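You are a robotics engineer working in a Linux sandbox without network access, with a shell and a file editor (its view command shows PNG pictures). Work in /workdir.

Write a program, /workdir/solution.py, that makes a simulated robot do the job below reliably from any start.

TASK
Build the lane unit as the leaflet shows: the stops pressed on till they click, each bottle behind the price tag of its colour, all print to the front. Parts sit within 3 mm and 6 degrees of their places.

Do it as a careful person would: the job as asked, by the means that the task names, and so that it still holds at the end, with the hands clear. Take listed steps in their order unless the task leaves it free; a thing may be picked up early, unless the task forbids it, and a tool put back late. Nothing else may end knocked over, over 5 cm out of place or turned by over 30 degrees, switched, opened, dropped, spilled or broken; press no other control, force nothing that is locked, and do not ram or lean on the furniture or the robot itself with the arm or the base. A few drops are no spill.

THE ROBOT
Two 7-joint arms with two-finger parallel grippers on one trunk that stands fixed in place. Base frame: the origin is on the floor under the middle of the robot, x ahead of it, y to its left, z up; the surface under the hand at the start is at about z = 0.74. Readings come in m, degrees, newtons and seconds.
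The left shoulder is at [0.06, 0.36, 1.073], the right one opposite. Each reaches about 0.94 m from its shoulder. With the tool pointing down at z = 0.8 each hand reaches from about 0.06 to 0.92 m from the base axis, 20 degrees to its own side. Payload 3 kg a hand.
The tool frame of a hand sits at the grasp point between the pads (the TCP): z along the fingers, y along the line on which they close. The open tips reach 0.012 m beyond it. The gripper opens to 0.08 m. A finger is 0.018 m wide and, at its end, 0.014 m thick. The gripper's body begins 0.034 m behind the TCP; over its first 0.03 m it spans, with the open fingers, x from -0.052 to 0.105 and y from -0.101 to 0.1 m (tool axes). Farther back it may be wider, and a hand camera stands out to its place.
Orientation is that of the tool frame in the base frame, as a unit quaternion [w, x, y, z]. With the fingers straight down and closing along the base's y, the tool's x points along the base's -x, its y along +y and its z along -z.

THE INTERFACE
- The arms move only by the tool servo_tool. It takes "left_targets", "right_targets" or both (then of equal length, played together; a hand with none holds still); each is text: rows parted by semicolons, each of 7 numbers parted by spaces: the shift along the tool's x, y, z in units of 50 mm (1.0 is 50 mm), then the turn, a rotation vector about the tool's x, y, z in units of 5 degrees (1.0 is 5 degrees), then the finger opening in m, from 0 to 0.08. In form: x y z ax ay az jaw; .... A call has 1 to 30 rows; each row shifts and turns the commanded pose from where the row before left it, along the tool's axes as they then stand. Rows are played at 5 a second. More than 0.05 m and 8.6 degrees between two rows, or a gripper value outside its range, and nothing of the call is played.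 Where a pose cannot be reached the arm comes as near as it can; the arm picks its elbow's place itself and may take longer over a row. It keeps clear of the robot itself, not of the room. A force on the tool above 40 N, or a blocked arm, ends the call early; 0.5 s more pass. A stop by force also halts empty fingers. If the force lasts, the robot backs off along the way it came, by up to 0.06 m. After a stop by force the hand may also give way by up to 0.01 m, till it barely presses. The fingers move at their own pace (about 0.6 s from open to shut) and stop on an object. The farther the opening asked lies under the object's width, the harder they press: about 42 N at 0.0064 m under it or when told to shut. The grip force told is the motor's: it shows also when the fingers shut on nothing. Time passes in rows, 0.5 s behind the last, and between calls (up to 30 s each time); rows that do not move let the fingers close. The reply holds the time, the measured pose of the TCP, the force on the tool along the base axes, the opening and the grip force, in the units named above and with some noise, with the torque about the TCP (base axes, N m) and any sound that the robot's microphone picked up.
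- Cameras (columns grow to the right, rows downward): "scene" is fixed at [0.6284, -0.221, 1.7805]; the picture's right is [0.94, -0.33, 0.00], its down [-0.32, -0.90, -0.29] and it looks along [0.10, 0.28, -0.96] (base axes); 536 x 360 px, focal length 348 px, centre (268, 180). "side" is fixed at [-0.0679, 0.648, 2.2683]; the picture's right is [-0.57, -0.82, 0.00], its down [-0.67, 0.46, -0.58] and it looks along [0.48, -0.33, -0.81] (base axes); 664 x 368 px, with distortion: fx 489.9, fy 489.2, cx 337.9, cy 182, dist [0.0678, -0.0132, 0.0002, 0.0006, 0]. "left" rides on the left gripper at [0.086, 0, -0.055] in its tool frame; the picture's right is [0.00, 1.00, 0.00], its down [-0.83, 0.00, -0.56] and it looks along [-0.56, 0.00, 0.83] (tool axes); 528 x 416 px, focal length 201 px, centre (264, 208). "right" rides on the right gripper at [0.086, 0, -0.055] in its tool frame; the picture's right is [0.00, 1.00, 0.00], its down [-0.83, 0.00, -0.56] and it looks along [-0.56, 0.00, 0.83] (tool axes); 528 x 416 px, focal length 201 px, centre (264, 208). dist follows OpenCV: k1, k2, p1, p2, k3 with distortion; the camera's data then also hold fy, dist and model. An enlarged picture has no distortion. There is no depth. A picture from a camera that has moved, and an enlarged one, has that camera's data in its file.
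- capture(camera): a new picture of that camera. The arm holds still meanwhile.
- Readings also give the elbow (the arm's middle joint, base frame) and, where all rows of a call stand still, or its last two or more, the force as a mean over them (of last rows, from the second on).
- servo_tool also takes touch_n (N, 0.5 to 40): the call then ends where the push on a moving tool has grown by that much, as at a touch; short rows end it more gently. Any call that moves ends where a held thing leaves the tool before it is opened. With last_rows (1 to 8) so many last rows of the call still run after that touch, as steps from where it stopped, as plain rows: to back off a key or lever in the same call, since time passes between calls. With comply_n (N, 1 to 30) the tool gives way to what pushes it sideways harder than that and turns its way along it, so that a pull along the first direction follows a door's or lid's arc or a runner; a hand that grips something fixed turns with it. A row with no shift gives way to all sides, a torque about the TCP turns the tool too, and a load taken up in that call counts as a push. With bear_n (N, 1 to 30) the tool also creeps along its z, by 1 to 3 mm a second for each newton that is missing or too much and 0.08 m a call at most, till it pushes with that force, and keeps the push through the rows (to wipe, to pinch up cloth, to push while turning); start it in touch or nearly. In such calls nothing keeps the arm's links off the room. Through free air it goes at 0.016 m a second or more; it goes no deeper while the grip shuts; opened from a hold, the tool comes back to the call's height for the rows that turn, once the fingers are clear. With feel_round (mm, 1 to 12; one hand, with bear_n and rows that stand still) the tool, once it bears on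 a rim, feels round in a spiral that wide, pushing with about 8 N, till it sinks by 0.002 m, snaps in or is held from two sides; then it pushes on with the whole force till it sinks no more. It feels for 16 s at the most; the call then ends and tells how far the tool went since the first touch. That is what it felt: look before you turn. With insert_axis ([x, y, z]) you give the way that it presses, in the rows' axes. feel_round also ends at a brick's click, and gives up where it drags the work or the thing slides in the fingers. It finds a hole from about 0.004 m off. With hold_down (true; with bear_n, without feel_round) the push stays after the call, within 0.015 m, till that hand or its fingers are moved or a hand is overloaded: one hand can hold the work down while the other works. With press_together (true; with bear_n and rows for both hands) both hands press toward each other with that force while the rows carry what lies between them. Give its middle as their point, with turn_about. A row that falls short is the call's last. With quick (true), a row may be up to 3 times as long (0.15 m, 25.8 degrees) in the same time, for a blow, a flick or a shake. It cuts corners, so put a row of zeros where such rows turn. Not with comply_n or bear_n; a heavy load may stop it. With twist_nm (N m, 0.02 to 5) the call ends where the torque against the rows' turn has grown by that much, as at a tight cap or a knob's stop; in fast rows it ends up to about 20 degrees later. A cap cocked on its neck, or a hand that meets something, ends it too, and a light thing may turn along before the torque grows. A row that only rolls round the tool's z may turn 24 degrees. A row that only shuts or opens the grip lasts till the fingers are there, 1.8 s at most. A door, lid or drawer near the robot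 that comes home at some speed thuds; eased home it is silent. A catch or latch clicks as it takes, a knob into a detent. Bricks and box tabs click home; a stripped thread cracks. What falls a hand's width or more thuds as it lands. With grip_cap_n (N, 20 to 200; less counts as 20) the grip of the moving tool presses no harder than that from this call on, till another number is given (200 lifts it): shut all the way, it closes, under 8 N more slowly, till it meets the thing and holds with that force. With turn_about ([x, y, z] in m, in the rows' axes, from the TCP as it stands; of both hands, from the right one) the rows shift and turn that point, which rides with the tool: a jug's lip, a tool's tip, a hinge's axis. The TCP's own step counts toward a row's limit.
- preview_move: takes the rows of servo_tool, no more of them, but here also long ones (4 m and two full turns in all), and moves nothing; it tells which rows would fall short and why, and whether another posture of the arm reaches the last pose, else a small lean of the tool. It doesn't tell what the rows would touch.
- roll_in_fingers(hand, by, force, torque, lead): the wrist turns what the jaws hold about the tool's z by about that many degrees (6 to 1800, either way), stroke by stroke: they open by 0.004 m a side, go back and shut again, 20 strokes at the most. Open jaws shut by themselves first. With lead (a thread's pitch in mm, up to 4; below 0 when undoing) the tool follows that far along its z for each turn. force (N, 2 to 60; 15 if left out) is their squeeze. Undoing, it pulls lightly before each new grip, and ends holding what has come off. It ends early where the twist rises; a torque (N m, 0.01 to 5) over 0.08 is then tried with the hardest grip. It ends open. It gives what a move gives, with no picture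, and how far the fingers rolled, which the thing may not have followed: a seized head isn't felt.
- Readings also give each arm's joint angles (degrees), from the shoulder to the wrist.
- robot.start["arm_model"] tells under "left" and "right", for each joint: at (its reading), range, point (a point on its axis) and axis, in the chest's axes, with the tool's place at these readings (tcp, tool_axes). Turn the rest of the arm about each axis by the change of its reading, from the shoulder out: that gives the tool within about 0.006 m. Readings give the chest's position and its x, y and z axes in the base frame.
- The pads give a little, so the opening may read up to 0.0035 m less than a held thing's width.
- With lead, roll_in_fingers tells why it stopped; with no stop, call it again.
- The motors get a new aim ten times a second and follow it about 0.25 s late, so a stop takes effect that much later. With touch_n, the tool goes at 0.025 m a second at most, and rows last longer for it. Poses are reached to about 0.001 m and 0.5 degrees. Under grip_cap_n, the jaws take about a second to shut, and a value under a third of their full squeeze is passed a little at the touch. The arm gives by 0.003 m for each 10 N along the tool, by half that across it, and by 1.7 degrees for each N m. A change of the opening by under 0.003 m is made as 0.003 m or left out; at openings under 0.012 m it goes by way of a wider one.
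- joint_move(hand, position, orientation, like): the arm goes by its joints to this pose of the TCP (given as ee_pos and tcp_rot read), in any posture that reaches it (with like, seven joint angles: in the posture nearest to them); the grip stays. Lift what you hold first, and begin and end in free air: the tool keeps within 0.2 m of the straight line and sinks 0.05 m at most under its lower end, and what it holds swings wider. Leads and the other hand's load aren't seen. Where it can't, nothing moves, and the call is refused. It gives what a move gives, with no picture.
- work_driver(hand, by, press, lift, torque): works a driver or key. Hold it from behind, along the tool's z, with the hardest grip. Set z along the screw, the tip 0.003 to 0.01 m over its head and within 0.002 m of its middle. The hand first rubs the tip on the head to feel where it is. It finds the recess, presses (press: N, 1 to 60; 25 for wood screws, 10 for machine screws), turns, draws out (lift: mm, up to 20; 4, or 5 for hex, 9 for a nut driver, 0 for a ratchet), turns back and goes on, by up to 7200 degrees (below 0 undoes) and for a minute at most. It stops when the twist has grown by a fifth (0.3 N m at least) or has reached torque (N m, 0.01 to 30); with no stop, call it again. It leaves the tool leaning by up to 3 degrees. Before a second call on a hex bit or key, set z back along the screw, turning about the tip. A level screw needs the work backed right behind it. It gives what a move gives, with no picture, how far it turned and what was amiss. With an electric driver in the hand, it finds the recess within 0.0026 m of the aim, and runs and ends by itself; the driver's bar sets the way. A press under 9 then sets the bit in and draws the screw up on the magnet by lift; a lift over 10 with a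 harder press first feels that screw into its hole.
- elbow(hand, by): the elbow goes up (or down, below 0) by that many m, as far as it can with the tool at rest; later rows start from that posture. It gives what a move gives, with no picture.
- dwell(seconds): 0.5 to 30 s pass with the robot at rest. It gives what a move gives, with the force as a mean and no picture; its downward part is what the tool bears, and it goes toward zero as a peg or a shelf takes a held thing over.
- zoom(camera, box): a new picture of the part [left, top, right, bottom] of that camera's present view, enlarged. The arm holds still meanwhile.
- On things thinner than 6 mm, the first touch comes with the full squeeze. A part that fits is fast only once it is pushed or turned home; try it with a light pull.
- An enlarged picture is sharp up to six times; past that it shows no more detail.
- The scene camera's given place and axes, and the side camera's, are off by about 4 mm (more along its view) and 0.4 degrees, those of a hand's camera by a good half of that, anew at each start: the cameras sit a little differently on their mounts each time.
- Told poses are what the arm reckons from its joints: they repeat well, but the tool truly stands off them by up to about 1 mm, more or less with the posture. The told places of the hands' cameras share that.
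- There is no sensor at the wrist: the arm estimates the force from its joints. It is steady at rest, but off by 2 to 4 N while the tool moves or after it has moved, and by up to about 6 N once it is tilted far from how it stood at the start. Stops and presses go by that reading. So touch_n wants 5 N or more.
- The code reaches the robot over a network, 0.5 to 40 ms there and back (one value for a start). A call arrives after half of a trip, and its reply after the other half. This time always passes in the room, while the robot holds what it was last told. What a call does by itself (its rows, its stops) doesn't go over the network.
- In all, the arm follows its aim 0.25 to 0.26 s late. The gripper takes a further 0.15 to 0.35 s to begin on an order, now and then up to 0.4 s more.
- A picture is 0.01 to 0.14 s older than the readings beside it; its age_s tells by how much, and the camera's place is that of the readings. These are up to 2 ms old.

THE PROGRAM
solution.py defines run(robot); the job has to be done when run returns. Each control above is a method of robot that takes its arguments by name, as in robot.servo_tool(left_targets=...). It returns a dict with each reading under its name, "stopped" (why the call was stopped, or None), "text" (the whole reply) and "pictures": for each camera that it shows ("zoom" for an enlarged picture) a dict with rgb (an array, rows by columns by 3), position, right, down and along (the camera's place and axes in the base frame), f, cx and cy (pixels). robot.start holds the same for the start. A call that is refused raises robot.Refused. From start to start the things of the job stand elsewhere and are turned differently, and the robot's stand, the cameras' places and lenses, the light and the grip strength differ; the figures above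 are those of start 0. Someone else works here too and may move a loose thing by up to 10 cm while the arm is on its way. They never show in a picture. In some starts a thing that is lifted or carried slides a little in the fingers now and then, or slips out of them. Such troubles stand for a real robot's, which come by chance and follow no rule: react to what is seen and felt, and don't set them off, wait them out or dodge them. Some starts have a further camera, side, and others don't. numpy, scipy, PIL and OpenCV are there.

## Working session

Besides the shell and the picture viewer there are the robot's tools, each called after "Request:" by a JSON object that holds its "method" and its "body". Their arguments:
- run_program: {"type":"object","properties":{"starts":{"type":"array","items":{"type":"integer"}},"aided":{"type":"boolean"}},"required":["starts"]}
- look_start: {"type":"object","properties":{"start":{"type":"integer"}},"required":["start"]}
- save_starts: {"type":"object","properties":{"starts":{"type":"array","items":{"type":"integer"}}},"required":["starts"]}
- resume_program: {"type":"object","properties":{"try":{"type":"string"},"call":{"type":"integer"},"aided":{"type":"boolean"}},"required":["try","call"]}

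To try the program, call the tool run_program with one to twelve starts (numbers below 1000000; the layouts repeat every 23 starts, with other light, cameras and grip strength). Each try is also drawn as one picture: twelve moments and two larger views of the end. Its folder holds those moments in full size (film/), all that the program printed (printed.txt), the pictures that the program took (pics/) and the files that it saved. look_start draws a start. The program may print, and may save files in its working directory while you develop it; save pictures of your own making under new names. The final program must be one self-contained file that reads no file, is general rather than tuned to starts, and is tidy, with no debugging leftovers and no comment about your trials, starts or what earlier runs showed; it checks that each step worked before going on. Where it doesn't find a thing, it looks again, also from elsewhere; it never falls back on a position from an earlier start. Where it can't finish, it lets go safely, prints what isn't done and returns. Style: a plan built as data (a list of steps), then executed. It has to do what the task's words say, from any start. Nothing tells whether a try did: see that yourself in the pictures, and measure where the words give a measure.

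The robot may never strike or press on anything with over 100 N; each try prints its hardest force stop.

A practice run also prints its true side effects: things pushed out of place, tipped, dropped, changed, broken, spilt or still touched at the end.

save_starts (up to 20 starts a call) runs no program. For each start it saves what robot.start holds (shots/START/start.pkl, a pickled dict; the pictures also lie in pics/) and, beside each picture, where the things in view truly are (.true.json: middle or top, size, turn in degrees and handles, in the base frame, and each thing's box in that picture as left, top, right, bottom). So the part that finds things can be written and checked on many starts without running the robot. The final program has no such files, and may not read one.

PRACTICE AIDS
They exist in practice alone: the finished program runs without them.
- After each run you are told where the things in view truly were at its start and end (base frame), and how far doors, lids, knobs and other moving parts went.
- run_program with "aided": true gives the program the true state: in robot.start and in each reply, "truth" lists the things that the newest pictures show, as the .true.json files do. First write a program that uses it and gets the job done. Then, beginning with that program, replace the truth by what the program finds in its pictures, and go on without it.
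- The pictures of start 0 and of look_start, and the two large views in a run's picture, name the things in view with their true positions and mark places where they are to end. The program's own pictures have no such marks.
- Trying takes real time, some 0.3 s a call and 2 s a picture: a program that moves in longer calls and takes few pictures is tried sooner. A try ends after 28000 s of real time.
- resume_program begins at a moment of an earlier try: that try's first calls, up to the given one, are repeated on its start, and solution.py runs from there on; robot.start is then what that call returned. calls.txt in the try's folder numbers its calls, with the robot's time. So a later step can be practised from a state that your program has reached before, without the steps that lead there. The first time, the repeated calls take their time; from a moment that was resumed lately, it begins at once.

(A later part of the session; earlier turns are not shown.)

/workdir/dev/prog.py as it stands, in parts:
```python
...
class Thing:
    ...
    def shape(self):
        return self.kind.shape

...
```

```bash
cd /workdir; W=230 dev/lg 023_start27 363 445 | cut -c1-230 | head -120
```

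```text
[363]     r t=512.3 20  (698.7 56.1 824.4) F (-1.9 1.8 -0.5) op 49.9 j (40 52 -8) 
[363] DROPPED tag/green (698.7 56.2 796.4)(0.1 0.0 -0.2)
[363] TROUBLE dropped on purpose
[364]     r t=515.4 13 {'touch_n': 15} (698.8 55.9 883.9) F (-1.4 1.7 -1.6) op 49.9 j (40 46 -9) 
[364] ===== green tag 703s
[366]     r t=520.3 20  (601.2 -449.5 1032.1) F (-0.6 1.5 -0.3) op 49.9 j (16 3 -25) 
[368]     l t=522.7 9  (656.0 107.7 949.9) F (0.1 1.0 -0.3) op 12.0 j (-4 24 28) 
[371]     l t=526.4 14  (600.1 450.0 1029.6) F (0.0 0.8 -0.5) op 12.0 j (-22 3 13) 
[373]     r t=530.4 17  (658.3 5.4 951.9) F (-0.6 0.9 0.3) op 49.9 j (35 29 -5) 
[376]     r t=534.4 16  (599.5 -450.8 1029.7) F (0.1 0.7 -0.6) op 49.9 j (14 3 -24) 
[378]     l t=538.0 14  (634.7 57.3 948.8) F (0.4 1.4 -1.6) op 12.0 j (3 24 27) 
[379] find tag/green sup 0.85 e 0.81 len 30.9 (636.4 29.2 743.5)(22.0 88.0 -22.0)   4s TRUTH d(0.4 1.2 0.5) yaw -118.0 tilt 90
[379] ROUTE tag/green right 86 (-14 0 13) w44 lean15 r603 q68 -> lean45 r501 q-44 PASS (0 0 32) w7 1s
[381]     l t=546.7 15  (601.5 450.8 1030.6) F (0.5 0.1 -0.3) op 12.0 j (-23 3 13) 
[383]     r t=551.6 19  (648.7 23.5 871.1) F (-0.8 1.1 -0.4) op 63.9 j (44 38 -10) 
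[384] check tag/green sup 0.69 e 0.76 len 10.3 moved (-0.0 -0.2 0.3)(0.2 -0.0 0.0) TRUTH d(0.5 0.8 0.5) yaw -118.0 tilt 90
[385]     r t=553.3 5  (648.3 21.2 802.9) F (-0.5 1.6 -1.5) op 63.9 j (44 45 -10) 
[386]     r t=554.1 1  (648.8 22.0 801.3) F (-1.1 1.8 -0.5) op 63.9 j (44 46 -10) 
[387]     r t=556.7 10 {'touch_n': 7} (648.7 21.9 754.6) F (-0.6 1.2 -0.4) op 63.9 j (44 51 -10) 
[388]     r t=558.3 1  (648.7 22.0 754.1) F (-1.4 1.3 -0.3) op 43.2 j (44 52 -10) 
[389]     r t=560.0 6 {'touch_n': 18} (648.8 21.8 781.9) F (-0.1 0.5 -1.9) op 43.2 j (44 48 -10) 
[389]   felt False part on base (-127.7 27.9 28.9)(22.4 88.0 -22.5) from (-128.2 28.5 4.0)(22.1 88.0 -22.3)
[391]     r t=565.4 20  (652.5 13.1 971.8) F (-0.4 1.7 0.8) op 43.2 j (27 38 -10) 
[393]     l t=568.7 12  (696.9 104.3 1011.3) F (0.0 -0.6 0.6) op 20.9 j (-16 44 33) 
[396] in_hand tag/green sup 0.73 e 0.74 len 12.7 slid (-1.2 0.3 -2.3)(-0.3 -0.1 -0.3) on base (-113.5 8.0 216.9)(-38.0 50.8 52.4) 
[397]     l t=571.4 3  (679.2 69.5 994.9) F (0.3 -0.5 1.1) op 20.9 j (-14 42 34) 
[398]     l t=572.1 1  (679.2 69.0 993.7) F (0.6 -0.5 0.9) op 20.9 j (-14 42 34) 
[399]     l t=574.4 9 {'touch_n': 7} (661.8 33.5 972.2) F (1.3 -0.5 0.9) op 20.9 j (-12 43 35) 
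[400]     l t=575.3 1  (662.2 33.5 971.3) F (0.8 -1.2 1.3) op 20.9 j (-12 43 35) 
[401]     l t=576.0 1  (662.2 33.6 972.5) F (0.2 -0.3 0.9) op 20.9 j (-12 43 35) 
[402]     l t=576.8 1  (663.0 33.7 971.5) F (0.5 -0.6 0.8) op 20.9 j (-12 43 35) 
[403]     l t=577.9 1  (662.8 33.4 972.0) F (-0.1 -1.0 1.3) op 6.4 j (-12 43 35) 
[404]     r t=579.0 1  (652.7 13.9 971.9) F (-0.2 1.8 0.3) op 58.2 j (27 38 -10) 
[405]     r t=580.7 6  (615.9 -38.5 1035.5) F (-0.2 2.8 0.7) op 58.2 j (18 24 -2) 
[406] preview right hand would fall short: row 3, 4, 5, 6, 7 (row 3: joint 6, 7 at its end (1 is at the shoulder); short by 0.075 m and 14.0 degrees; another posture of the arm reaches
[407] preview right hand would fall short: row 1, 2, 3, 4, 5, 6, 7 (row 1: joint 6, 7 at its end (1 is at the shoulder); short by 0.009 m and 0.0 degrees; another posture of the arm re
[408] preview right hand would fall short: row 1, 2, 3, 4, 5, 6, 7 (row 1: joint 6, 7 at its end (1 is at the shoulder); short by 0.099 m and 0.0 degrees; another posture of the arm re
[409] preview right hand would fall short: row 2, 3, 4, 5, 6, 7, 8 (row 2: joint 6, 7 at its end (1 is at the shoulder); short by 0.041 m and 11.0 degrees; another posture of the arm r
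[410] preview right hand would fall short: row 1, 2, 3, 4, 5, 6, 7, 8 (row 1: joint 6, 7 at its end (1 is at the shoulder); short by 0.009 m and 0.0 degrees; another posture of the arm
[411] preview right hand would fall short: row 1, 2, 3, 4, 5, 6, 7, 8 (row 1: joint 6, 7 at its end (1 is at the shoulder); short by 0.099 m and 0.0 degrees; another posture of the arm
[412] preview right hand would fall short: row 2, 3, 4, 5, 6, 7, 8 (row 2: joint 6, 7 at its end (1 is at the shoulder); short by 0.037 m and 9.0 degrees; another posture of the arm re
[413] preview right hand would fall short: row 1, 2, 3, 4, 5, 6, 7, 8 (row 1: joint 6, 7 at its end (1 is at the shoulder); short by 0.009 m and 0.0 degrees; another posture of the arm
[414] preview right hand would fall short: row 1, 2, 3, 4, 5, 6, 7, 8 (row 1: joint 6, 7 at its end (1 is at the shoulder); short by 0.099 m and 0.0 degrees; another posture of the arm
[415] preview right hand would fall short: row 2, 3, 4, 5, 6, 7, 8, 9 (row 2: joint 6, 7 at its end (1 is at the shoulder); short by 0.022 m and 25.0 degrees; another posture of the ar
[416] preview right hand would fall short: row 1, 2, 3, 4, 5, 6, 7, 8, 9 (row 1: joint 6, 7 at its end (1 is at the shoulder); short by 0.009 m and 0.0 degrees; another posture of the 
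[417] preview right hand would fall short: row 1, 2, 3, 4, 5, 6, 7, 8, 9 (row 1: joint 6, 7 at its end (1 is at the shoulder); short by 0.099 m and 0.0 degrees; another posture of the 
[417] TROUBLE the right hand has no clear way
[418] preview right hand would fall short: row 3, 4, 5, 6, 7 (row 3: joint 6, 7 at its end (1 is at the shoulder); short by 0.075 m and 14.0 degrees; another posture of the arm reaches
[419] preview right hand would fall short: row 1, 2, 3, 4, 5, 6, 7 (row 1: joint 6, 7 at its end (1 is at the shoulder); short by 0.009 m and 0.0 degrees; another posture of the arm re
[420] preview right hand would fall short: row 1, 2, 3, 4, 5, 6, 7 (row 1: joint 6, 7 at its end (1 is at the shoulder); short by 0.099 m and 0.0 degrees; another posture of the arm re
[421] preview right hand would fall short: row 2, 3, 4, 5, 6, 7, 8 (row 2: joint 6, 7 at its end (1 is at the shoulder); short by 0.041 m and 11.0 degrees; another posture of the arm r
[422] preview right hand would fall short: row 1, 2, 3, 4, 5, 6, 7, 8 (row 1: joint 6, 7 at its end (1 is at the shoulder); short by 0.009 m and 0.0 degrees; another posture of the arm
[423] preview right hand would fall short: row 1, 2, 3, 4, 5, 6, 7, 8 (row 1: joint 6, 7 at its end (1 is at the shoulder); short by 0.099 m and 0.0 degrees; another posture of the arm
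[424] preview right hand would fall short: row 2, 3, 4, 5, 6, 7, 8 (row 2: joint 6, 7 at its end (1 is at the shoulder); short by 0.037 m and 9.0 degrees; another posture of the arm re
[425] preview right hand would fall short: row 1, 2, 3, 4, 5, 6, 7, 8 (row 1: joint 6, 7 at its end (1 is at the shoulder); short by 0.009 m and 0.0 degrees; another posture of the arm
[426] preview right hand would fall short: row 1, 2, 3, 4, 5, 6, 7, 8 (row 1: joint 6, 7 at its end (1 is at the shoulder); short by 0.099 m and 0.0 degrees; another posture of the arm
[427] preview right hand would fall short: row 2, 3, 4, 5, 6, 7, 8, 9 (row 2: joint 6, 7 at its end (1 is at the shoulder); short by 0.022 m and 25.0 degrees; another posture of the ar
[428] preview right hand would fall short: row 1, 2, 3, 4, 5, 6, 7, 8, 9 (row 1: joint 6, 7 at its end (1 is at the shoulder); short by 0.009 m and 0.0 degrees; another posture of the 
[429] preview right hand would fall short: row 1, 2, 3, 4, 5, 6, 7, 8, 9 (row 1: joint 6, 7 at its end (1 is at the shoulder); short by 0.099 m and 0.0 degrees; another posture of the 
[429] ===== green tag 769s
[429] ROUTE tag/green left 1 (0 0 32) w7 - -> lean0 r623 q-64 final 0s
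[431]     l t=588.2 16  (696.9 55.9 828.4) F (-0.5 1.1 0.4) op 6.4 j (4 49 27) 
[432] preview right hand would fall short: row 2, 3, 4 (row 2: joint 6, 7 at its end (1 is at the shoulder); short by 0.006 m and 2.0 degrees; another posture of the arm reaches the la
[433] preview right hand would fall short: row 1, 2, 3, 4, 5 (row 1: joint 6, 7 at its end (1 is at the shoulder); short by 0.009 m and 0.0 degrees; another posture of the arm reaches 
[434] preview right hand would fall short: row 1, 2, 3, 4, 5 (row 1: joint 6, 7 at its end (1 is at the shoulder); short by 0.099 m and 0.0 degrees; another posture of the arm reaches 
[435] preview right hand would fall short: row 2, 3, 4, 5, 6, 7 (row 2: joint 6, 7 at its end (1 is at the shoulder); short by 0.009 m and 10.0 degrees; another posture of the arm reac
[436] preview right hand would fall short: row 1, 2, 3, 4, 5, 6, 7 (row 1: joint 6, 7 at its end (1 is at the shoulder); short by 0.009 m and 0.0 degrees; another posture of the arm re
[437] preview right hand would fall short: row 1, 2, 3, 4, 5, 6, 7 (row 1: joint 6, 7 at its end (1 is at the shoulder); short by 0.099 m and 0.0 degrees; another posture of the arm re
[438] preview right hand would fall short: row 2, 3, 4, 5, 6, 7, 8 (row 2: joint 6, 7 at its end (1 is at the shoulder); short by 0.017 m and 9.0 degrees; another posture of the arm re
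[439] preview right hand would fall short: row 1, 2, 3, 4, 5, 6, 7, 8 (row 1: joint 6, 7 at its end (1 is at the shoulder); short by 0.009 m and 0.0 degrees; another posture of the arm
[440] preview right hand would fall short: row 1, 2, 3, 4, 5, 6, 7, 8 (row 1: joint 6, 7 at its end (1 is at the shoulder); short by 0.099 m and 0.0 degrees; another posture of the arm
[441] preview right hand would fall short: row 2, 3, 4, 5, 6, 7, 8, 9, 10 (row 2: joint 6, 7 at its end (1 is at the shoulder); short by 0.002 m and 7.0 degrees; another posture of the
[442] preview right hand would fall short: row 1, 2, 3, 4, 5, 6, 7, 8, 9, 10 (row 1: joint 6, 7 at its end (1 is at the shoulder); short by 0.009 m and 0.0 degrees; another posture of 
[443] preview right hand would fall short: row 1, 2, 3, 4, 5, 6, 7, 8, 9, 10 (row 1: joint 6, 7 at its end (1 is at the shoulder); short by 0.099 m and 0.0 degrees; another posture of 
[443] TROUBLE the right hand has no clear way
[444]     l t=592.2 13 {'touch_n': 15} (696.4 55.9 888.0) F (0.8 1.8 -0.9) op 6.4 j (3 43 29) 
[444]   felt False part on base (-68.3 55.5 116.4)(-0.3 0.1 0.3) from (-67.8 55.5 56.8)(-0.2 0.0 0.3)
[444] ===== green tag 781s
[444] ROUTE tag/green left 26 (0 0 32) w7 - -> lean0 r623 q-64 final 0s
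```

```bash
cd /workdir; W=200 dev/lg 023_start12 | awk '{n=substr($1,2)+0} n>=280' | grep -v "felt\|register" | cut -c1-200 | head -150
```

```text
[280] in_hand divider/white sup 0.97 e 0.98 len 4.2 slid (0.8 0.1 -0.7)(-0.3 0.1 -0.1) on base (12.6 28.1 14.5)(0.5 0.0 0.2) 
[284] sits divider/white True sup 0.89 e 0.91 len 7.8 ->  (12.8 28.0 14.3)(-0.0 0.2 -0.1) TRUTH d(-0.9 -0.1 -0.6) yaw -90.0 tilt 0
[284] ===== middle right divider 581s
[284] ROUTE divider/white left 7 (12 0 43) w4 lean25 r472 q9 -> lean25 r679 q35 final 0s
[289] check divider/white sup 0.93 e 0.98 len 4.4 moved (0.5 -0.9 0.0)(0.0 -0.0 -0.3) TRUTH d(-0.6 0.1 0.0) yaw -90.0 tilt 0
[298] TROUBLE the part slipped out of the fingers
[298] ===== right divider 598s
[307] find divider/white sup 0.81 e 0.91 len 12.5 (673.8 293.1 752.2)(0.3 -7.5 -0.4)  ODD 4s TRUTH d(-0.3 1.0 -0.0) yaw -91.0 tilt 8
[316] find divider/white sup 0.85 e 0.89 len 12.2 (674.2 292.9 751.5)(0.3 -7.6 -0.5)  ODD 3s TRUTH d(0.1 0.8 -0.7) yaw -91.0 tilt 8
[316] ROUTE divider/white left 20 (12 0 43) w4 lean30 r473 q9 -> lean30 r700 q42 final 0s
[321] check divider/white sup 0.94 e 0.97 len 4.7 moved (0.4 -0.7 0.4)(-0.1 -0.5 0.2) TRUTH d(0.2 0.1 -0.2) yaw -91.0 tilt 8
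[327] DROPPED divider/white (758.5 -15.4 834.2)(0.0 0.5 -0.1)
[327] TROUBLE dropped on purpose
[327] ===== left divider 643s
[338] find divider/white sup 0.40 e 0.44 len 14.7 (687.1 57.0 740.0)(0.0 -0.0 -90.1)   2s TRUTH d(-90.9 29.0 -14.0) yaw -90.0 tilt 0
[351] find divider/white LOST None UNFACED  2s 
[357] find divider/white LOST None UNFACED  2s 
[363] find divider/white sup 0.61 e 0.52 len 5.2 (541.1 -455.1 740.0)(-0.0 0.0 92.5)   4s TRUTH d(-236.9 -483.1 -14.0) yaw -90.0 tilt 0
[372] find divider/white LOST None UNFACED  0s 
[378] find divider/white sup 0.46 e 0.45 len 5.2 (1048.1 -307.5 740.0)(-0.0 0.0 171.9)   4s TRUTH d(270.1 -335.5 -14.0) yaw -90.0 tilt 0
[381] find divider/white sup 0.51 e 0.51 len 5.2 (1058.3 -309.0 740.0)(-0.0 -0.0 172.2)   1s TRUTH d(280.3 -337.0 -14.0) yaw -90.0 tilt 0
[381] ROUTE divider/white left 2 (12 0 38) w4 lean10 r514 q11 -> lean10 r666 q22 final 0s
[386] check divider/white sup 0.90 e 0.99 len 3.0 moved (1.0 -1.3 0.0)(0.0 -0.0 0.1) TRUTH d(0.3 -0.0 0.0) yaw -90.0 tilt 0
[397] in_hand divider/white sup 0.74 e 0.85 len 6.4 slid (0.1 0.1 -0.1)(-0.2 0.3 -0.2) on base (12.5 84.9 39.3)(0.1 0.4 0.1) 
[404] sits divider/white True sup 0.87 e 0.88 len 7.7 ->  (13.0 84.2 14.1)(0.1 0.3 -0.3) TRUTH d(0.5 -0.3 -0.2) yaw -90.0 tilt 0
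[404] ===== middle right divider 752s
[404] ROUTE divider/white left 7 (12 0 43) w4 lean25 r489 q19 -> lean25 r679 q35 final 0s
[409] check divider/white sup 0.96 e 0.99 len 4.4 moved (0.2 -0.5 0.0)(0.0 -0.0 0.3) TRUTH d(-0.5 0.2 0.0) yaw -90.0 tilt 0
[418] DROPPED divider/white (746.0 38.2 836.8)(-0.0 0.0 0.1)
[418] TROUBLE dropped on purpose
[418] ===== right divider 768s
[431] find divider/white sup 0.73 e 0.81 len 15.6 (657.1 133.8 741.1)(65.6 31.4 44.3)  ODD 6s TRUTH d(-0.2 0.6 -1.0) yaw -39.0 tilt 70
[440] find divider/white sup 0.94 e 0.94 len 15.6 (657.4 133.6 741.0)(65.7 30.8 44.6)  ODD 5s TRUTH d(-0.1 0.3 -1.0) yaw -39.0 tilt 70
[440] ROUTE divider/white left 13 (-3 13 25) w0 lean0 r578 q-8 -> lean0 r546 q-2 DRAG (-57 -48) 1s
[443] check divider/white sup 0.73 e 0.99 len 5.0 moved (-0.2 0.4 -0.0)(-0.8 0.2 -0.3) TRUTH d(-0.3 0.4 -0.3) yaw -39.0 tilt 70
[460] find divider/white sup 0.72 e 0.76 len 15.6 (608.7 99.2 742.0)(82.6 42.4 42.4)   5s TRUTH d(-0.8 1.2 0.0) yaw 7.0 tilt 90
[460] ROUTE divider/white left 102 (16 12 24) w48 lean0 r558 q79 -> lean65 r531 q21 PASS (-33 0 26) w4 1s
[463] check divider/white sup 0.68 e 0.97 len 5.2 moved (-0.8 0.0 1.1)(-0.0 -0.0 0.0) TRUTH d(-0.4 -0.1 0.0) yaw 7.0 tilt 90
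[474] in_hand divider/white sup 0.85 e 0.95 len 7.3 slid (-0.9 0.1 -1.2)(-0.2 0.1 0.0) on base (-154.5 24.6 130.5)(25.9 24.3 0.5) 
[482] TROUBLE the left hand has no clear way
[482] ===== middle right divider 870s
[482] ROUTE divider/white right 13 (-33 -0 26) w4 - -> lean15 r637 q-150 final 0s
[482] TROUBLE the left hand has no clear way
[482] ===== right divider 871s
[482] ROUTE divider/white right 38 (-33 -0 26) w4 - -> lean15 r614 q-155 final 0s
[490] in_hand divider/white sup 0.70 e 0.89 len 4.1 slid (0.8 0.0 -0.8)(0.0 0.5 -0.1) on base (13.8 -84.0 41.8)(-0.0 -0.2 0.2) 
[507] in_hand divider/white sup 0.84 e 0.87 len 3.9 slid (5.0 0.1 16.0)(0.1 17.7 -0.1) on base (27.4 -84.0 10.3)(0.2 -17.7 0.1) 
[511] in_hand divider/white sup 0.74 e 0.70 len 5.1 slid (0.0 -0.0 -1.3)(-0.1 0.1 -0.0) on base (27.4 -83.5 56.0)(0.1 -17.8 0.0) 
[512] ROUTE divider/white right 16 (-38 0 40) w4 - -> lean3 r661 q-158 final 0s
[518] in_hand divider/white sup 0.54 e 0.56 len 6.4 slid (0.2 0.0 -0.7)(-0.1 0.1 0.1) on base (13.9 -84.1 41.5)(0.3 -0.2 0.0) 
[527] in_hand divider/white sup 0.77 e 0.77 len 4.2 slid (0.4 0.0 -0.5)(0.1 0.6 -0.0) on base (15.0 -83.8 18.8)(0.1 -0.8 0.2) 
[531] in_hand divider/white sup 0.56 e 0.58 len 6.2 slid (-0.1 -0.0 -1.4)(-0.1 -0.2 0.0) on base (14.5 -83.8 41.7)(0.0 -0.6 0.1) 
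[541] in_hand divider/white sup 0.75 e 0.81 len 4.5 slid (-0.1 0.0 -2.5)(-0.1 0.0 -0.0) on base (13.9 -83.8 18.7)(0.2 -0.2 0.2) 
[545] in_hand divider/white sup 0.59 e 0.60 len 6.1 slid (-0.1 -0.0 -1.5)(-0.3 -0.1 0.1) on base (13.3 -83.2 41.0)(-0.0 -0.0 0.2) 
[546] ROUTE divider/white right 16 (-38 0 33) w4 - -> lean4 r662 q-159 final 0s
[552] in_hand divider/white sup 0.47 e 0.59 len 6.1 slid (0.1 0.0 0.9)(-0.1 -0.0 -0.0) on base (13.6 -83.9 39.3)(-0.1 0.0 0.2) 
[560] in_hand divider/white sup 0.81 e 0.82 len 4.5 slid (-0.0 0.0 -0.4)(-0.1 0.1 -0.0) on base (13.3 -84.2 18.9)(0.2 -0.3 0.2) 
[564] in_hand divider/white sup 0.54 e 0.60 len 6.0 slid (-0.1 0.0 -1.8)(-0.1 0.1 0.0) on base (12.6 -83.9 42.5)(0.1 -0.4 0.2) 
[581] in_hand divider/white sup 0.69 e 0.93 len 4.4 slid (-1.2 -0.0 -6.3)(-0.1 -1.3 0.0) on base (12.2 -84.3 18.3)(-0.0 1.1 -0.1) 
[585] in_hand divider/white sup 0.57 e 0.81 len 5.2 slid (-0.1 0.1 -2.0)(-0.4 -0.1 0.1) on base (11.6 -84.6 41.8)(-0.4 1.2 -0.2) 
[586] ROUTE divider/white right 42 (-38 0 24) w4 - -> lean3 r543 q-91 via 1s
[591] ROUTE divider/white right 4 (12 0 38) w4 lean10 r545 q90 -> lean10 r666 q22 final 0s
[596] check divider/white sup 0.92 e 0.97 len 4.9 moved (0.8 0.7 0.0)(-0.0 -0.0 -0.0) TRUTH d(-0.6 0.9 0.0) yaw -150.0 tilt 0
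[610] in_hand divider/white sup 0.77 e 0.83 len 6.3 slid (0.0 -0.1 1.0)(-0.1 -0.1 -0.0) on base (14.0 -83.2 39.4)(0.3 -0.2 0.3) 
[627] in_hand divider/white sup 0.93 e 0.98 len 4.0 slid (-0.0 -0.0 -0.1)(0.2 0.6 0.0) on base (13.5 -84.0 14.3)(-0.3 0.7 0.4) 
[631] sits divider/white True sup 0.89 e 0.91 len 7.4 ->  (13.7 -84.0 14.1)(-0.0 0.2 0.0) TRUTH d(-0.4 -0.3 -0.6) yaw -90.0 tilt 1
[631] ===== middle right divider 1175s
[631] ROUTE divider/white NONE 0s
[631] TROUBLE no grasp suits the part
[631] ===== middle right divider 1176s
[634] find divider/white sup 0.59 e 0.57 len 4.6 (1056.9 -308.4 740.0)(-0.0 0.0 172.3)   1s TRUTH d(278.9 -223.4 -14.0) yaw -90.0 tilt 1
[637] find divider/white sup 0.51 e 0.50 len 5.2 (1060.2 -308.6 740.0)(0.0 -0.0 172.3)   2s TRUTH d(282.2 -223.6 -14.0) yaw -90.0 tilt 1
[637] ROUTE divider/white NONE 0s
[637] TROUBLE no grasp suits the part
[637] TROUBLE GIVEN UP divider/white None
[637] ===== orange tag 1185s
[637] ROUTE tag/orange right 1 (0 0 28) w44 lean0 r607 q5 -> lean0 r623 q26 final 0s
[642] check bottle/orange sup 0.52 e 0.47 len 1.2 moved (0.0 0.0 0.0)(-0.0 -0.0 -0.0) TRUTH d(-3.6 -0.0 -0.0) yaw 82.0 tilt 0
[642] check bottle/green sup 0.83 e 0.79 len 8.4 moved (-1.8 -1.1 -0.0)(0.0 -0.0 -2.9) TRUTH d(-2.4 -0.4 -0.0) yaw -97.0 tilt 0
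[642] check tag/orange sup 0.82 e 0.89 len 8.3 moved (-0.5 0.8 0.0)(0.0 0.0 -1.0) TRUTH d(-1.8 -0.2 -0.0) yaw -90.0 tilt 0
[651] DROPPED tag/orange (640.4 -137.7 774.9)(-0.0 0.1 0.1)
[651] TROUBLE dropped on purpose
[652] ===== orange tag 1203s
[661] find tag/orange sup 0.56 e 0.51 len 30.9 (654.6 -186.1 740.0)(-0.0 0.0 3.0)   3s TRUTH d(-0.4 -0.1 0.0) yaw -87.0 tilt 0
[661] ROUTE tag/orange right 1 (0 0 28) w44 lean0 r540 q13 -> lean0 r623 q26 final 0s
[664] check tag/orange sup 0.89 e 0.95 len 10.3 moved (-0.7 0.8 0.0)(0.0 0.0 -0.3) TRUTH d(-1.2 0.6 0.0) yaw -87.0 tilt 0
[678] in_hand tag/orange sup 0.91 e 0.87 len 9.5 slid (-2.0 0.0 1.1)(0.1 2.3 0.2) on base (-65.7 -56.4 31.9)(-0.2 2.2 -0.2) 
[693] sits tag/orange True sup 0.87 e 0.81 len 12.1 ->  (-67.2 -55.9 14.2)(0.2 0.6 0.5) TRUTH d(-0.3 0.5 -0.7) yaw -90.0 tilt 0
[693] ===== green tag 1255s
[693] ROUTE tag/green right 3 (0 0 28) w44 lean5 r587 q-0 -> lean5 r664 q34 final 0s
[698] check bottle/yellow sup 0.73 e 0.80 len 8.5 moved (-2.7 -0.5 -0.0)(0.0 -0.0 -0.8) TRUTH d(-2.4 0.6 -0.0) yaw -120.0 tilt 0
[698] check bottle/green sup 0.74 e 0.72 len 5.8 moved (0.5 0.2 -0.0)(0.0 -0.0 0.4) TRUTH d(-1.9 -0.3 -0.0) yaw -97.0 tilt 0
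[698] check tag/green sup 0.90 e 0.89 len 8.3 moved (-0.2 1.3 0.0)(-0.0 0.0 0.1) TRUTH d(-1.2 0.0 -0.0) yaw -90.0 tilt 0
[710] in_hand tag/green sup 0.83 e 0.83 len 13.1 slid (-1.0 0.0 0.9)(0.4 1.5 -0.4) on base (-66.6 56.3 31.1)(-0.4 1.4 0.0) 
[718] sits tag/green True sup 0.85 e 0.79 len 16.3 ->  (-67.2 56.5 13.9)(0.4 0.9 0.1) TRUTH d(-0.4 -0.9 -0.9) yaw -91.0 tilt 0
[718] ===== yellow tag 1288s
[718] ROUTE tag/yellow right 28 (0 0 28) w44 lean0 r619 q13 -> lean0 r495 q52 via 2s
[723] check bottle/orange sup 0.75 e 0.66 len 5.5 moved (-2.7 -1.7 -0.0)(-0.0 -0.0 0.0) TRUTH d(-0.5 0.7 -0.0) yaw 82.0 tilt 0
[723] check bottle/green sup 0.70 e 0.62 len 2.5 moved (0.0 0.0 0.0)(0.0 -0.0 -0.0) TRUTH d(-1.9 -0.3 -0.0) yaw -97.0 tilt 0
[723] check tag/yellow sup 0.81 e 0.84 len 8.3 moved (-0.2 -0.5 -0.0)(0.0 0.0 0.4) TRUTH d(-1.1 -0.0 -0.0) yaw -90.0 tilt 0
[735] ROUTE tag/yellow right 2 (0 0 32) w7 lean0 r494 q-38 -> lean0 r648 q-60 final 0s
[740] check tag/yellow sup 0.92 e 0.90 len 6.1 moved (0.4 0.0 -0.0)(0.0 0.0 0.1) TRUTH d(-0.4 -0.5 -0.0) yaw -130.0 tilt 0
[749] DROPPED tag/yellow (698.1 -2.1 796.9)(0.2 -0.5 -0.6)
[749] TROUBLE dropped on purpose
[750] ===== yellow tag 1333s
[758] joint_move left (-18 3 9 122 -1 56 -9) None
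[758] UNWIND left (-90 26 87 120 -29 62 11) (-18 3 9 122 -1 56 -9)
[764] find tag/yellow sup 0.67 e 0.72 len 17.5 (687.6 0.0 756.1)(0.5 -116.0 -0.4) UNFACED ODD 3s TRUTH d(-0.6 0.0 -2.4) yaw -90.0 tilt 118
[777] find tag/yellow sup 0.84 e 0.68 len 18.2 (687.0 -0.3 757.9)(-0.5 -119.3 -0.1) UNFACED ODD 4s TRUTH d(-0.9 -0.2 -1.4) yaw -90.0 tilt 118
[777] ROUTE tag/yellow right 90 (10 -0 14) w44 lean14 r594 q-145 -> lean68 r623 q-119 PASS (0 0 32) w7 1s
[780] check tag/yellow sup 0.87 e 0.90 len 6.1 moved (0.7 0.1 -0.6)(0.1 0.0 -0.8) TRUTH d(-0.7 -0.1 -0.5) yaw -90.0 tilt 118
[793] in_hand tag/yellow sup 0.50 e 0.48 len 11.7 slid (6.2 -0.0 15.9)(173.0 0.7 -46.0) on base (-105.4 -108.5 123.8)(-44.7 10.5 116.9) 
[793] ROUTE tag/yellow right 59 (-7 0 16) w44 - -> lean63 r515 q-63 PASS (0 0 32) w7 0s
[803] in_hand tag/yellow sup 0.95 e 0.90 len 7.5 slid (1.9 0.2 13.9)(-1.5 179.1 -2.0) on base (-132.1 56.4 204.2)(91.4 -101.3 18.2) 
[803] ROUTE tag/yellow NONE 1s
[803] TROUBLE no grasp suits the part
[803] ===== yellow tag 1411s
[803] ROUTE tag/yellow NONE 1s
[803] TROUBLE no grasp suits the part
[803] ===== yellow tag 1412s
[803] ROUTE tag/yellow NONE 1s
[803] TROUBLE no grasp suits the part
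[803] ===== yellow tag 1413s
[803] ROUTE tag/yellow NONE 1s
[803] TROUBLE no grasp suits the part
[803] TROUBLE GIVEN UP tag/yellow (632.4 55.5 943.4)(91.0 -101.6 18.0)
[803] Traceback (most recent call last):
[803] END 1414s
```

```bash
cd /workdir; W=200 dev/lg 023_start22 | awk '{n=substr($1,2)+0} n>=26 && n<=360' | grep -v "felt\|register" | cut -c1-170 | head -70; ls runs/023_start22 | head -60 | tr '\n' ' '
```

```text
[26] DROPPED stop/black (676.2 -269.7 805.6)(0.1 -0.1 18.0)
[26] TROUBLE dropped on purpose
[26] ===== left stop 159s
[35] find stop/black sup 0.62 e 0.66 len 18.1 (675.2 -278.7 740.0)(-0.0 0.0 -2.5)   4s TRUTH d(0.2 0.3 0.0) yaw -93.0 tilt 0
[35] ROUTE stop/black right 10 (-13 0 54) w34 lean35 r447 q18 -> lean35 r679 q48 final 0s
[40] check bottle/orange sup 0.80 e 0.80 len 6.6 moved (-0.6 0.1 -0.0)(0.0 -0.0 2.0) TRUTH d(-1.4 -0.6 -0.0) yaw -52.0 tilt 0
[40] check bottle/yellow sup 0.64 e 0.70 len 7.4 moved (-1.1 0.4 -0.0)(-0.0 -0.0 0.9) TRUTH d(-1.6 0.4 -0.0) yaw -86.0 tilt 0
[40] check bottle/green sup 0.77 e 0.77 len 5.9 moved (-1.1 1.0 -0.0)(-0.0 -0.0 -0.4) TRUTH d(-2.2 -0.5 -0.0) yaw -32.0 tilt 0
[40] check stop/black sup 0.79 e 0.91 len 5.2 moved (0.0 0.1 0.0)(0.0 0.0 -0.3) TRUTH d(-0.6 0.7 0.0) yaw -119.0 tilt 0
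[40] check stop/black sup 0.48 e 0.71 len 0.5 moved (0.0 -0.0 0.0)(-0.0 0.0 -0.0) TRUTH d(-0.5 0.4 -0.0) yaw -80.0 tilt 0
[40] check stop/black sup 0.87 e 0.91 len 5.2 moved (-0.8 0.0 -0.0)(-0.0 -0.0 -0.6) TRUTH d(-0.6 0.4 -0.0) yaw -93.0 tilt 0
[53] in_hand stop/black sup 0.53 e 0.76 len 7.1 slid (-0.5 -0.2 0.3)(-0.3 -0.3 -0.9) on base (9.4 55.4 32.9)(-0.2 -0.0 1.2) 
[61] ===== middle stop 210s
[61] ROUTE stop/black right 8 (-13 0 54) w34 lean25 r461 q17 -> lean25 r664 q38 final 0s
[66] check bottle/orange sup 0.76 e 0.85 len 8.0 moved (0.5 0.9 -0.0)(-0.0 -0.0 2.5) TRUTH d(-1.5 0.4 -0.0) yaw -52.0 tilt 0
[66] check stop/black sup 0.82 e 0.98 len 5.2 moved (-0.1 0.1 -0.0)(0.0 -0.0 0.7) TRUTH d(-0.6 0.8 -0.0) yaw -119.0 tilt 0
[66] check stop/black sup 0.87 e 0.98 len 5.2 moved (0.0 -0.1 -0.0)(-0.0 -0.0 0.2) TRUTH d(-0.5 0.2 -0.0) yaw -80.0 tilt 0
[73] DROPPED stop/black (773.0 50.0 797.3)(0.2 -0.1 0.0)
[73] TROUBLE dropped on purpose
[73] ===== middle stop 224s
[88] find stop/black sup 0.52 e 0.59 len 17.8 (773.3 49.6 755.6)(-0.4 -0.1 0.7)  ODD 2s TRUTH d(-0.8 -0.2 0.6) yaw -89.0 tilt 0
[99] find stop/black LOST None UNFACED  2s 
[105] find stop/black sup 0.53 e 0.58 len 23.9 (773.4 49.9 754.8)(-0.3 0.1 0.6)  ODD 4s TRUTH d(-0.6 0.1 -0.2) yaw -89.0 tilt 0
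[116] find stop/black sup 0.44 e 0.58 len 19.4 (773.4 50.2 756.3)(-0.2 -0.2 1.0)  ODD 3s TRUTH d(-0.7 0.4 1.3) yaw -89.0 tilt 0
[122] find stop/black sup 0.58 e 0.60 len 22.1 (773.6 51.4 753.9)(1.2 0.9 1.4)  ODD 5s TRUTH d(0.0 0.8 -1.1) yaw -89.0 tilt 0
[133] find stop/black LOST None UNFACED  3s 
[139] find stop/black sup 0.54 e 0.57 len 21.9 (773.1 51.2 754.9)(0.2 0.7 0.6)  ODD 4s TRUTH d(-0.6 1.1 -0.1) yaw -89.0 tilt 0
[150] find stop/black sup 0.47 e 0.65 len 19.4 (773.4 49.2 755.5)(-0.4 -0.0 0.9)  ODD 2s TRUTH d(-0.7 -0.5 0.5) yaw -89.0 tilt 0
[156] find stop/black sup 0.45 e 0.49 len 24.5 (773.5 50.6 755.6)(-0.3 -0.3 -0.4)  ODD 7s TRUTH d(-0.6 0.7 0.6) yaw -89.0 tilt 0
[167] find stop/black sup 0.43 e 0.58 len 19.4 (773.4 50.3 756.0)(-0.5 -0.2 1.0)  ODD 2s TRUTH d(-0.7 0.5 1.0) yaw -89.0 tilt 0
[173] find stop/black sup 0.51 e 0.57 len 22.5 (774.6 49.5 755.7)(-3.4 -1.2 0.6)  ODD 11s TRUTH d(-0.0 1.3 0.6) yaw -89.0 tilt 0
[182] joint_move left (-17 3 8 122 -1 56 -9) None
[182] UNWIND left (-85 11 78 121 -13 57 0) (-17 3 8 122 -1 56 -9)
[185] find stop/black LOST None UNFACED  5s 
[185] TROUBLE the part is nowhere to be seen
[185] ===== right stop 393s
[200] find stop/black LOST None UNFACED  2s 
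[206] find stop/black LOST None UNFACED  6s 
[212] find stop/black sup 0.62 e 0.63 len 22.2 (773.3 50.8 754.4)(0.6 0.4 1.2)  ODD 6s TRUTH d(-0.5 0.5 -0.6) yaw -89.0 tilt 0
[223] find stop/black LOST None UNFACED  4s 
[229] find stop/black sup 0.54 e 0.58 len 22.2 (772.8 51.2 754.8)(0.4 0.6 0.2)  ODD 5s TRUTH d(-0.9 0.9 -0.2) yaw -89.0 tilt 0
[240] find stop/black LOST None UNFACED  4s 
[246] find stop/black LOST None UNFACED  7s 
[252] find stop/black LOST None UNFACED  11s 
[252] ROUTE stop/black right 1 (-13 0 54) w34 lean15 r461 q52 -> lean15 r657 q30 final 0s
[257] check bottle/orange sup 0.78 e 0.87 len 8.0 moved (-0.2 -0.5 -0.0)(-0.0 -0.0 -0.4) TRUTH d(-1.4 -0.1 -0.0) yaw -52.0 tilt 0
[257] check bottle/green sup 0.62 e 0.62 len 4.1 moved (0.9 0.1 -0.0)(-0.0 -0.0 0.8) TRUTH d(-1.8 0.2 -0.0) yaw -32.0 tilt 0
[257] check stop/black sup 0.67 e 0.96 len 5.2 moved (-0.0 -0.4 -0.0)(-0.0 -0.0 -0.3) TRUTH d(-0.8 0.4 -0.0) yaw -119.0 tilt 0
[272] in_hand stop/black sup 0.45 e 0.63 len 7.9 slid (-0.3 -0.0 0.2)(0.3 -0.2 -0.4) on base (9.2 -56.5 33.3)(-0.4 -0.4 0.2) 
[281] ===== middle stop 554s
[296] find stop/black LOST None UNFACED  3s 
[302] find stop/black LOST None UNFACED  5s 
[308] find stop/black sup 0.40 e 0.45 len 21.8 (769.6 51.9 759.4)(2.7 6.5 1.2)  ODD 5s TRUTH d(-1.0 0.5 4.1) yaw -89.0 tilt 0
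[319] find stop/black LOST None UNFACED  2s 
[325] find stop/black sup 0.38 e 0.42 len 21.0 (768.9 52.2 760.5)(2.7 7.6 1.4)  ODD 5s TRUTH d(-1.1 0.8 5.2) yaw -89.0 tilt 0
[336] find stop/black LOST None UNFACED  2s 
[342] find stop/black LOST None UNFACED  7s 
[348] find stop/black sup 0.46 e 0.56 len 20.8 (774.5 49.1 756.0)(-2.5 -1.1 -0.8)  ODD 9s TRUTH d(-0.1 0.4 1.0) yaw -89.0 tilt 0
[359] find stop/black LOST None UNFACED  2s 
[359] TROUBLE the part is nowhere to be seen
[359] ===== middle stop 684s
calls.txt film film.png log.txt o014_survey.jpg o019_check.jpg o035_find.jpg o040_check.jpg o053_hand.jpg o066_check.jpg o088_find.jpg o099_find.jpg o1003_find.jpg o1012_find.jpg o1015_check.jpg o1035_find.jpg o1038_check.jpg o1051_hand.jpg o105_find.jpg o1068_hand.jpg o1080_check.jpg o1101_find.jpg o1106_check.jpg o1128_check.jpg o1143_hand.jpg o1163_check.jpg o116_find.jpg o1183_find.jpg o1188_check.jpg o1204_find.jpg o1213_find.jpg o1218_check.jpg o122_find.jpg o1248_check.jpg o1263_hand.jpg o1283_check.jpg o1294_hand.jpg o1314_check.jpg o1326_hand.jpg o133_find.jpg o1343_hand.jpg o1350_sits.jpg o1371_sits.jpg o1386_find.jpg o1397_find.jpg o139_find.jpg o1412_find.jpg o1423_find.jpg o1438_find.jpg o1449_find.jpg o1452_check.jpg o1474_find.jpg o1485_find.jpg o1495_sits.jpg o1500_check.jpg o150_find.jpg o1517_hand.jpg o1534_hand.jpg o156_find.jpg o167_find.jpg 
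```

```bash
cd /workdir/runs/023_start22; python3 -c "
import cv2,numpy as np
a=cv2.imread('o088_find.jpg');b=cv2.imread('o099_find.jpg');print(a.shape,b.shape)
w=min(a.shape[1],b.shape[1]);m=np.vstack([a[:,:w],b[:,:w]]);cv2.imwrite('/tmp/m.png',cv2.resize(m,None,fx=0.75,fy=0.75,interpolation=cv2.INTER_AREA))"; cat /workdir/dev/offline.py; cat /workdir/dev/fuzz.py
```

```text
(624, 2376, 3) (624, 2376, 3)
import sys,pickle,time,json; sys.path.insert(0,'/workdir/dev')
from prog import *
import prog
a=np.radians(34.22)
MOUNT=shift(86,0,-55); MOUNT[:3,:3]=np.array([[0,1,0],[-np.cos(a),0,-np.sin(a)],[-np.sin(a),0,np.cos(a)]]).T
def draw(p,things,S=2,col=(255,0,255),gamma=0.8,rot=True):
    im=cv2.resize(np.clip(255*(p.rgb/255)**gamma,0,255).astype(np.uint8),None,fx=S,fy=S,interpolation=cv2.INTER_CUBIC)
    for t in things:
        if t.pose is None: continue
        P,n,T,sp=outline(p,t,t.pose,[o for o in things if o is not t and o.pose is not None])
        if not len(P): continue
        for q,d,l in zip(P,T,sp):
            u=p.pixels(np.array([q-d*l*.25,q+d*l*.25]))*S-.5
            cv2.line(im,tuple((u[0]*16).astype(int)),tuple((u[1]*16).astype(int)),col,1,cv2.LINE_AA,4)
    return im[::-1,::-1] if rot else im
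def sheet(ims,cols,out='/tmp/m.png'):
    h=max(i.shape[0] for i in ims); w=max(i.shape[1] for i in ims)
    ims=[np.pad(i,((0,h-i.shape[0]),(0,w-i.shape[1]),(0,0))) for i in ims]
    while len(ims)%cols: ims.append(ims[0]*0)
    cv2.imwrite(out,np.ascontiguousarray(np.vstack([np.hstack(ims[i:i+cols]) for i in range(0,len(ims),cols)])[...,::-1]))
NAMES={BASE:'base',STOP:'stop',DIVIDER:'divider',TAG:'tag',FENCE:'fence',BOARD:'board',BOTTLE:'bottle',LEAFLET:'leaflet'}
def yaw_of(T): return np.degrees(np.arctan2(-T[0,1],T[1,1]))
def err(t,truth):
    if t.pose is None: return 'NONE'
    c=[x for x in truth if NAMES[t.kind] in x['name']]
    if not c: return f'{t.pose[:3,3].round(0)} yaw {yaw_of(t.pose):.1f}'
    x=min(c,key=lambda x:np.linalg.norm(np.array(x['centre'])*1000-t.middle))
    d=t.middle-np.array(x['centre'])*1000; dy=(yaw_of(t.pose)-x['yaw']-90+180)%360-180
    return f"{d.round(1)} "+(f"dyaw {dy:.1f}" if not x['tilt'] else f"lying up={t.pose[2,2]:.0f}")

import glob as _g
from PIL import Image as _I
def load(path):
    """scene, pictures, thing from a snapshot"""
    d=pickle.load(open(path,'rb')); folder=path.rsplit('/',1)[0]
    S=Scene(); al=[S.base,S.leaflet]+S.parts; S.top=d['top']
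    for t,v in zip(al,d['things']): t.pose,t.seat,t.sunk,t.faced,t.was=(*v,None)[:5]
    S.racks={al[k]:Thing(al[k].kind.holder,'table',T) for k,T in d.get('racks',{}).items()}
    pics=[]
    for p in d['pics']:
        calls=[int(l.split()[0]) for l in open(folder+'/calls.txt') if l.split()[-1] in ('zoom','capture')]
        files=sorted((x for x in _g.glob(folder+'/pics/*.png') if '/000_' not in x),key=lambda x:int(x.rsplit('/',1)[1].split('_')[0]))
        f=files[calls.index(p['n'])-len(calls)]
        j=json.load(open(f[:-4]+'.json')); j['rgb']=np.array(_I.open(f).convert('RGB'))
        q=Picture(j,p['pose'],[(hand_shape(o),T) for o,T in p['hands']],p['tone']); q.tool=p['tool']; pics.append(q)
    return S,pics,None if d['thing'] is None else al[d['thing']]
def f_(v,n=1): return '('+' '.join(f'{x:.{n}f}' for x in np.ravel(v))+')'
def p_(T): return 'None' if T is None else f_(T[:3,3])+f_(rotvec(T))
import sys; sys.path.insert(0,'/workdir/dev')
from plan_test import *
from multiprocessing import Pool
Arm.can_follow=lambda s,p:True
def drop(t,pose,obst,rng):
    sh=t.shape; com=np.array([-3.5,0,17.]) if t.kind is STOP else sh.middle
    near=[(s,T) for s,T in obst if s.nearest(apply(inv(T),apply(pose,sh.middle)[None]*[1,1,0]+[0,0,TABLE+20]),300)<sh.extent+70]
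    g=lambda T:gap(sh,T,near,8)
    while g(pose)<0.2: pose=raised(pose,5)
    while (d:=g(pose))>0.25: pose=raised(pose,-max(d-0.2,0.1))
    for size,n in ((6,250),(3,350),(1.2,300),(0.5,150)):
        for _ in range(n):
            s=rng.normal(0,size,6)*rng.random(); s[2]*=0.3; s[5]*=0.4; c=apply(pose,com)
            T=turn_about(c,s[3:]*40/sh.extent)@pose
            T=shift(s[0]*.3,s[1]*.3,-abs(s[2]))@T
            if apply(T,sh.corners)[:,2].min()<TABLE+0.05: T=on_table(sh,T,0.05)
            if apply(T,com)[2]<c[2]-0.04*np.linalg.norm(s[:2])*.3 and g(T)>0: pose=T
    flat=on_table(sh,levelled(pose))
    if angle(flat,pose)<4 and abs(flat[2,3]-pose[2,3])<3: pose=flat
    return pose
DROP[0]=drop
def make(seed):
    rng=np.random.default_rng(seed); i=seed%23
    S,arms=scene_of(i); P=Planner(S,arms); k=rng.integers(len(SEQ)-1)
    for j,(kind,seat) in enumerate(SEQ[:k+1]):
        c=[p for p in S.parts if p.kind is kind and p.seat is None and p.pose is not None]
        if not c:
            if j==k: return None
            continue
        t=min(c,key=lambda p:distance(p.pose,S.base.pose))
        if j<k: t.seat=seat; t.sunk=0
    goal=Stand(S.base.pose@seat,(8,5)); m=P.route(t,goal)
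    if not m or m.passed: return None
    a=m.arm; a.other.pose=a.other.aside; a.load,a.grip,a.width,a.jaw,a.opening=t,inv(m.grasp.pose),m.grasp.width,0,m.grasp.width
    a.pose=raised(m.start.tool(m.grasp.pose),20+kind.rack); t.sunk=0
    try: path=[a.pose]*3+P.way(a,raised(m.end.pose@m.grasp.pose,kind.rim+35))
    except Blocked: return None
    path+=[path[-1]]*2
    pose=path[rng.integers(len(path))]@a.grip; h=pose[2,3]-TABLE; a.load=None; a.pose=a.aside
    pose=shift(*rng.normal(0,5+0.2*h,2),0)@turn_about(apply(pose,t.shape.middle),rng.normal(0,rng.choice([10,40,90]),3))@pose
    pose=drop(t,pose,S.obstacles(t),rng)
    return seed,i,k,[(p.pose,p.seat,p.sunk) for p in S.parts],S.parts.index(t),pose
def restore(case):
    seed,i,k,parts,n,pose=case; S,arms=scene_of(i)
    for p,v in zip(S.parts,parts): p.pose,p.seat,p.sunk=v
    t=S.parts[n]; t.pose=t.was=pose
    for a in arms: a.pose=a.aside
    return S,Planner(S,arms),t,SEQ[k][1]
def test(case):
    S,P,t,seat=restore(case); t0=time.time(); info=f"{case[0]} {NAMES[t.kind]} at{f_(t.middle-S.base.pose[:3,3],0)} up{f_(t.pose[2,:3],2)} {'rest' if t.resting else 'odd'} r{min(np.linalg.norm((t.middle-a.shoulder)[:2]) for a in P.arms):.0f}"
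    r=play(P,t,seat,False)
    return NAMES[t.kind],'NONE' not in r and r[-1] not in '~>',info,r,time.time()-t0
if __name__=='__main__':
    if sys.argv[1]=='make':
        R=[r for r in Pool(2).map(make,range(int(sys.argv[2])),4) if r]; pickle.dump(R,open('/workdir/dev/cases.pkl','wb')); print(len(R))
    else:
        C=pickle.load(open('/workdir/dev/cases.pkl','rb'))
        if sys.argv[1]=='failed': bad=pickle.load(open('/tmp/bad.pkl','rb')); C=[c for c in C if c[0] in bad]
        R=Pool(2).map(test,C,2)
        for n in sorted({r[0] for r in R}):
            r=[x for x in R if x[0]==n]; print(n,sum(x[1] for x in r),'of',len(r),'max time',round(max(x[4] for x in r)))
            for x in r:
                if not x[1] or sys.argv[2:]: print('    ',x[2],x[3])
        if sys.argv[1]=='all': pickle.dump([c[0] for c,r in zip(C,R) if not r[1]],open('/tmp/bad.pkl','wb'))
```

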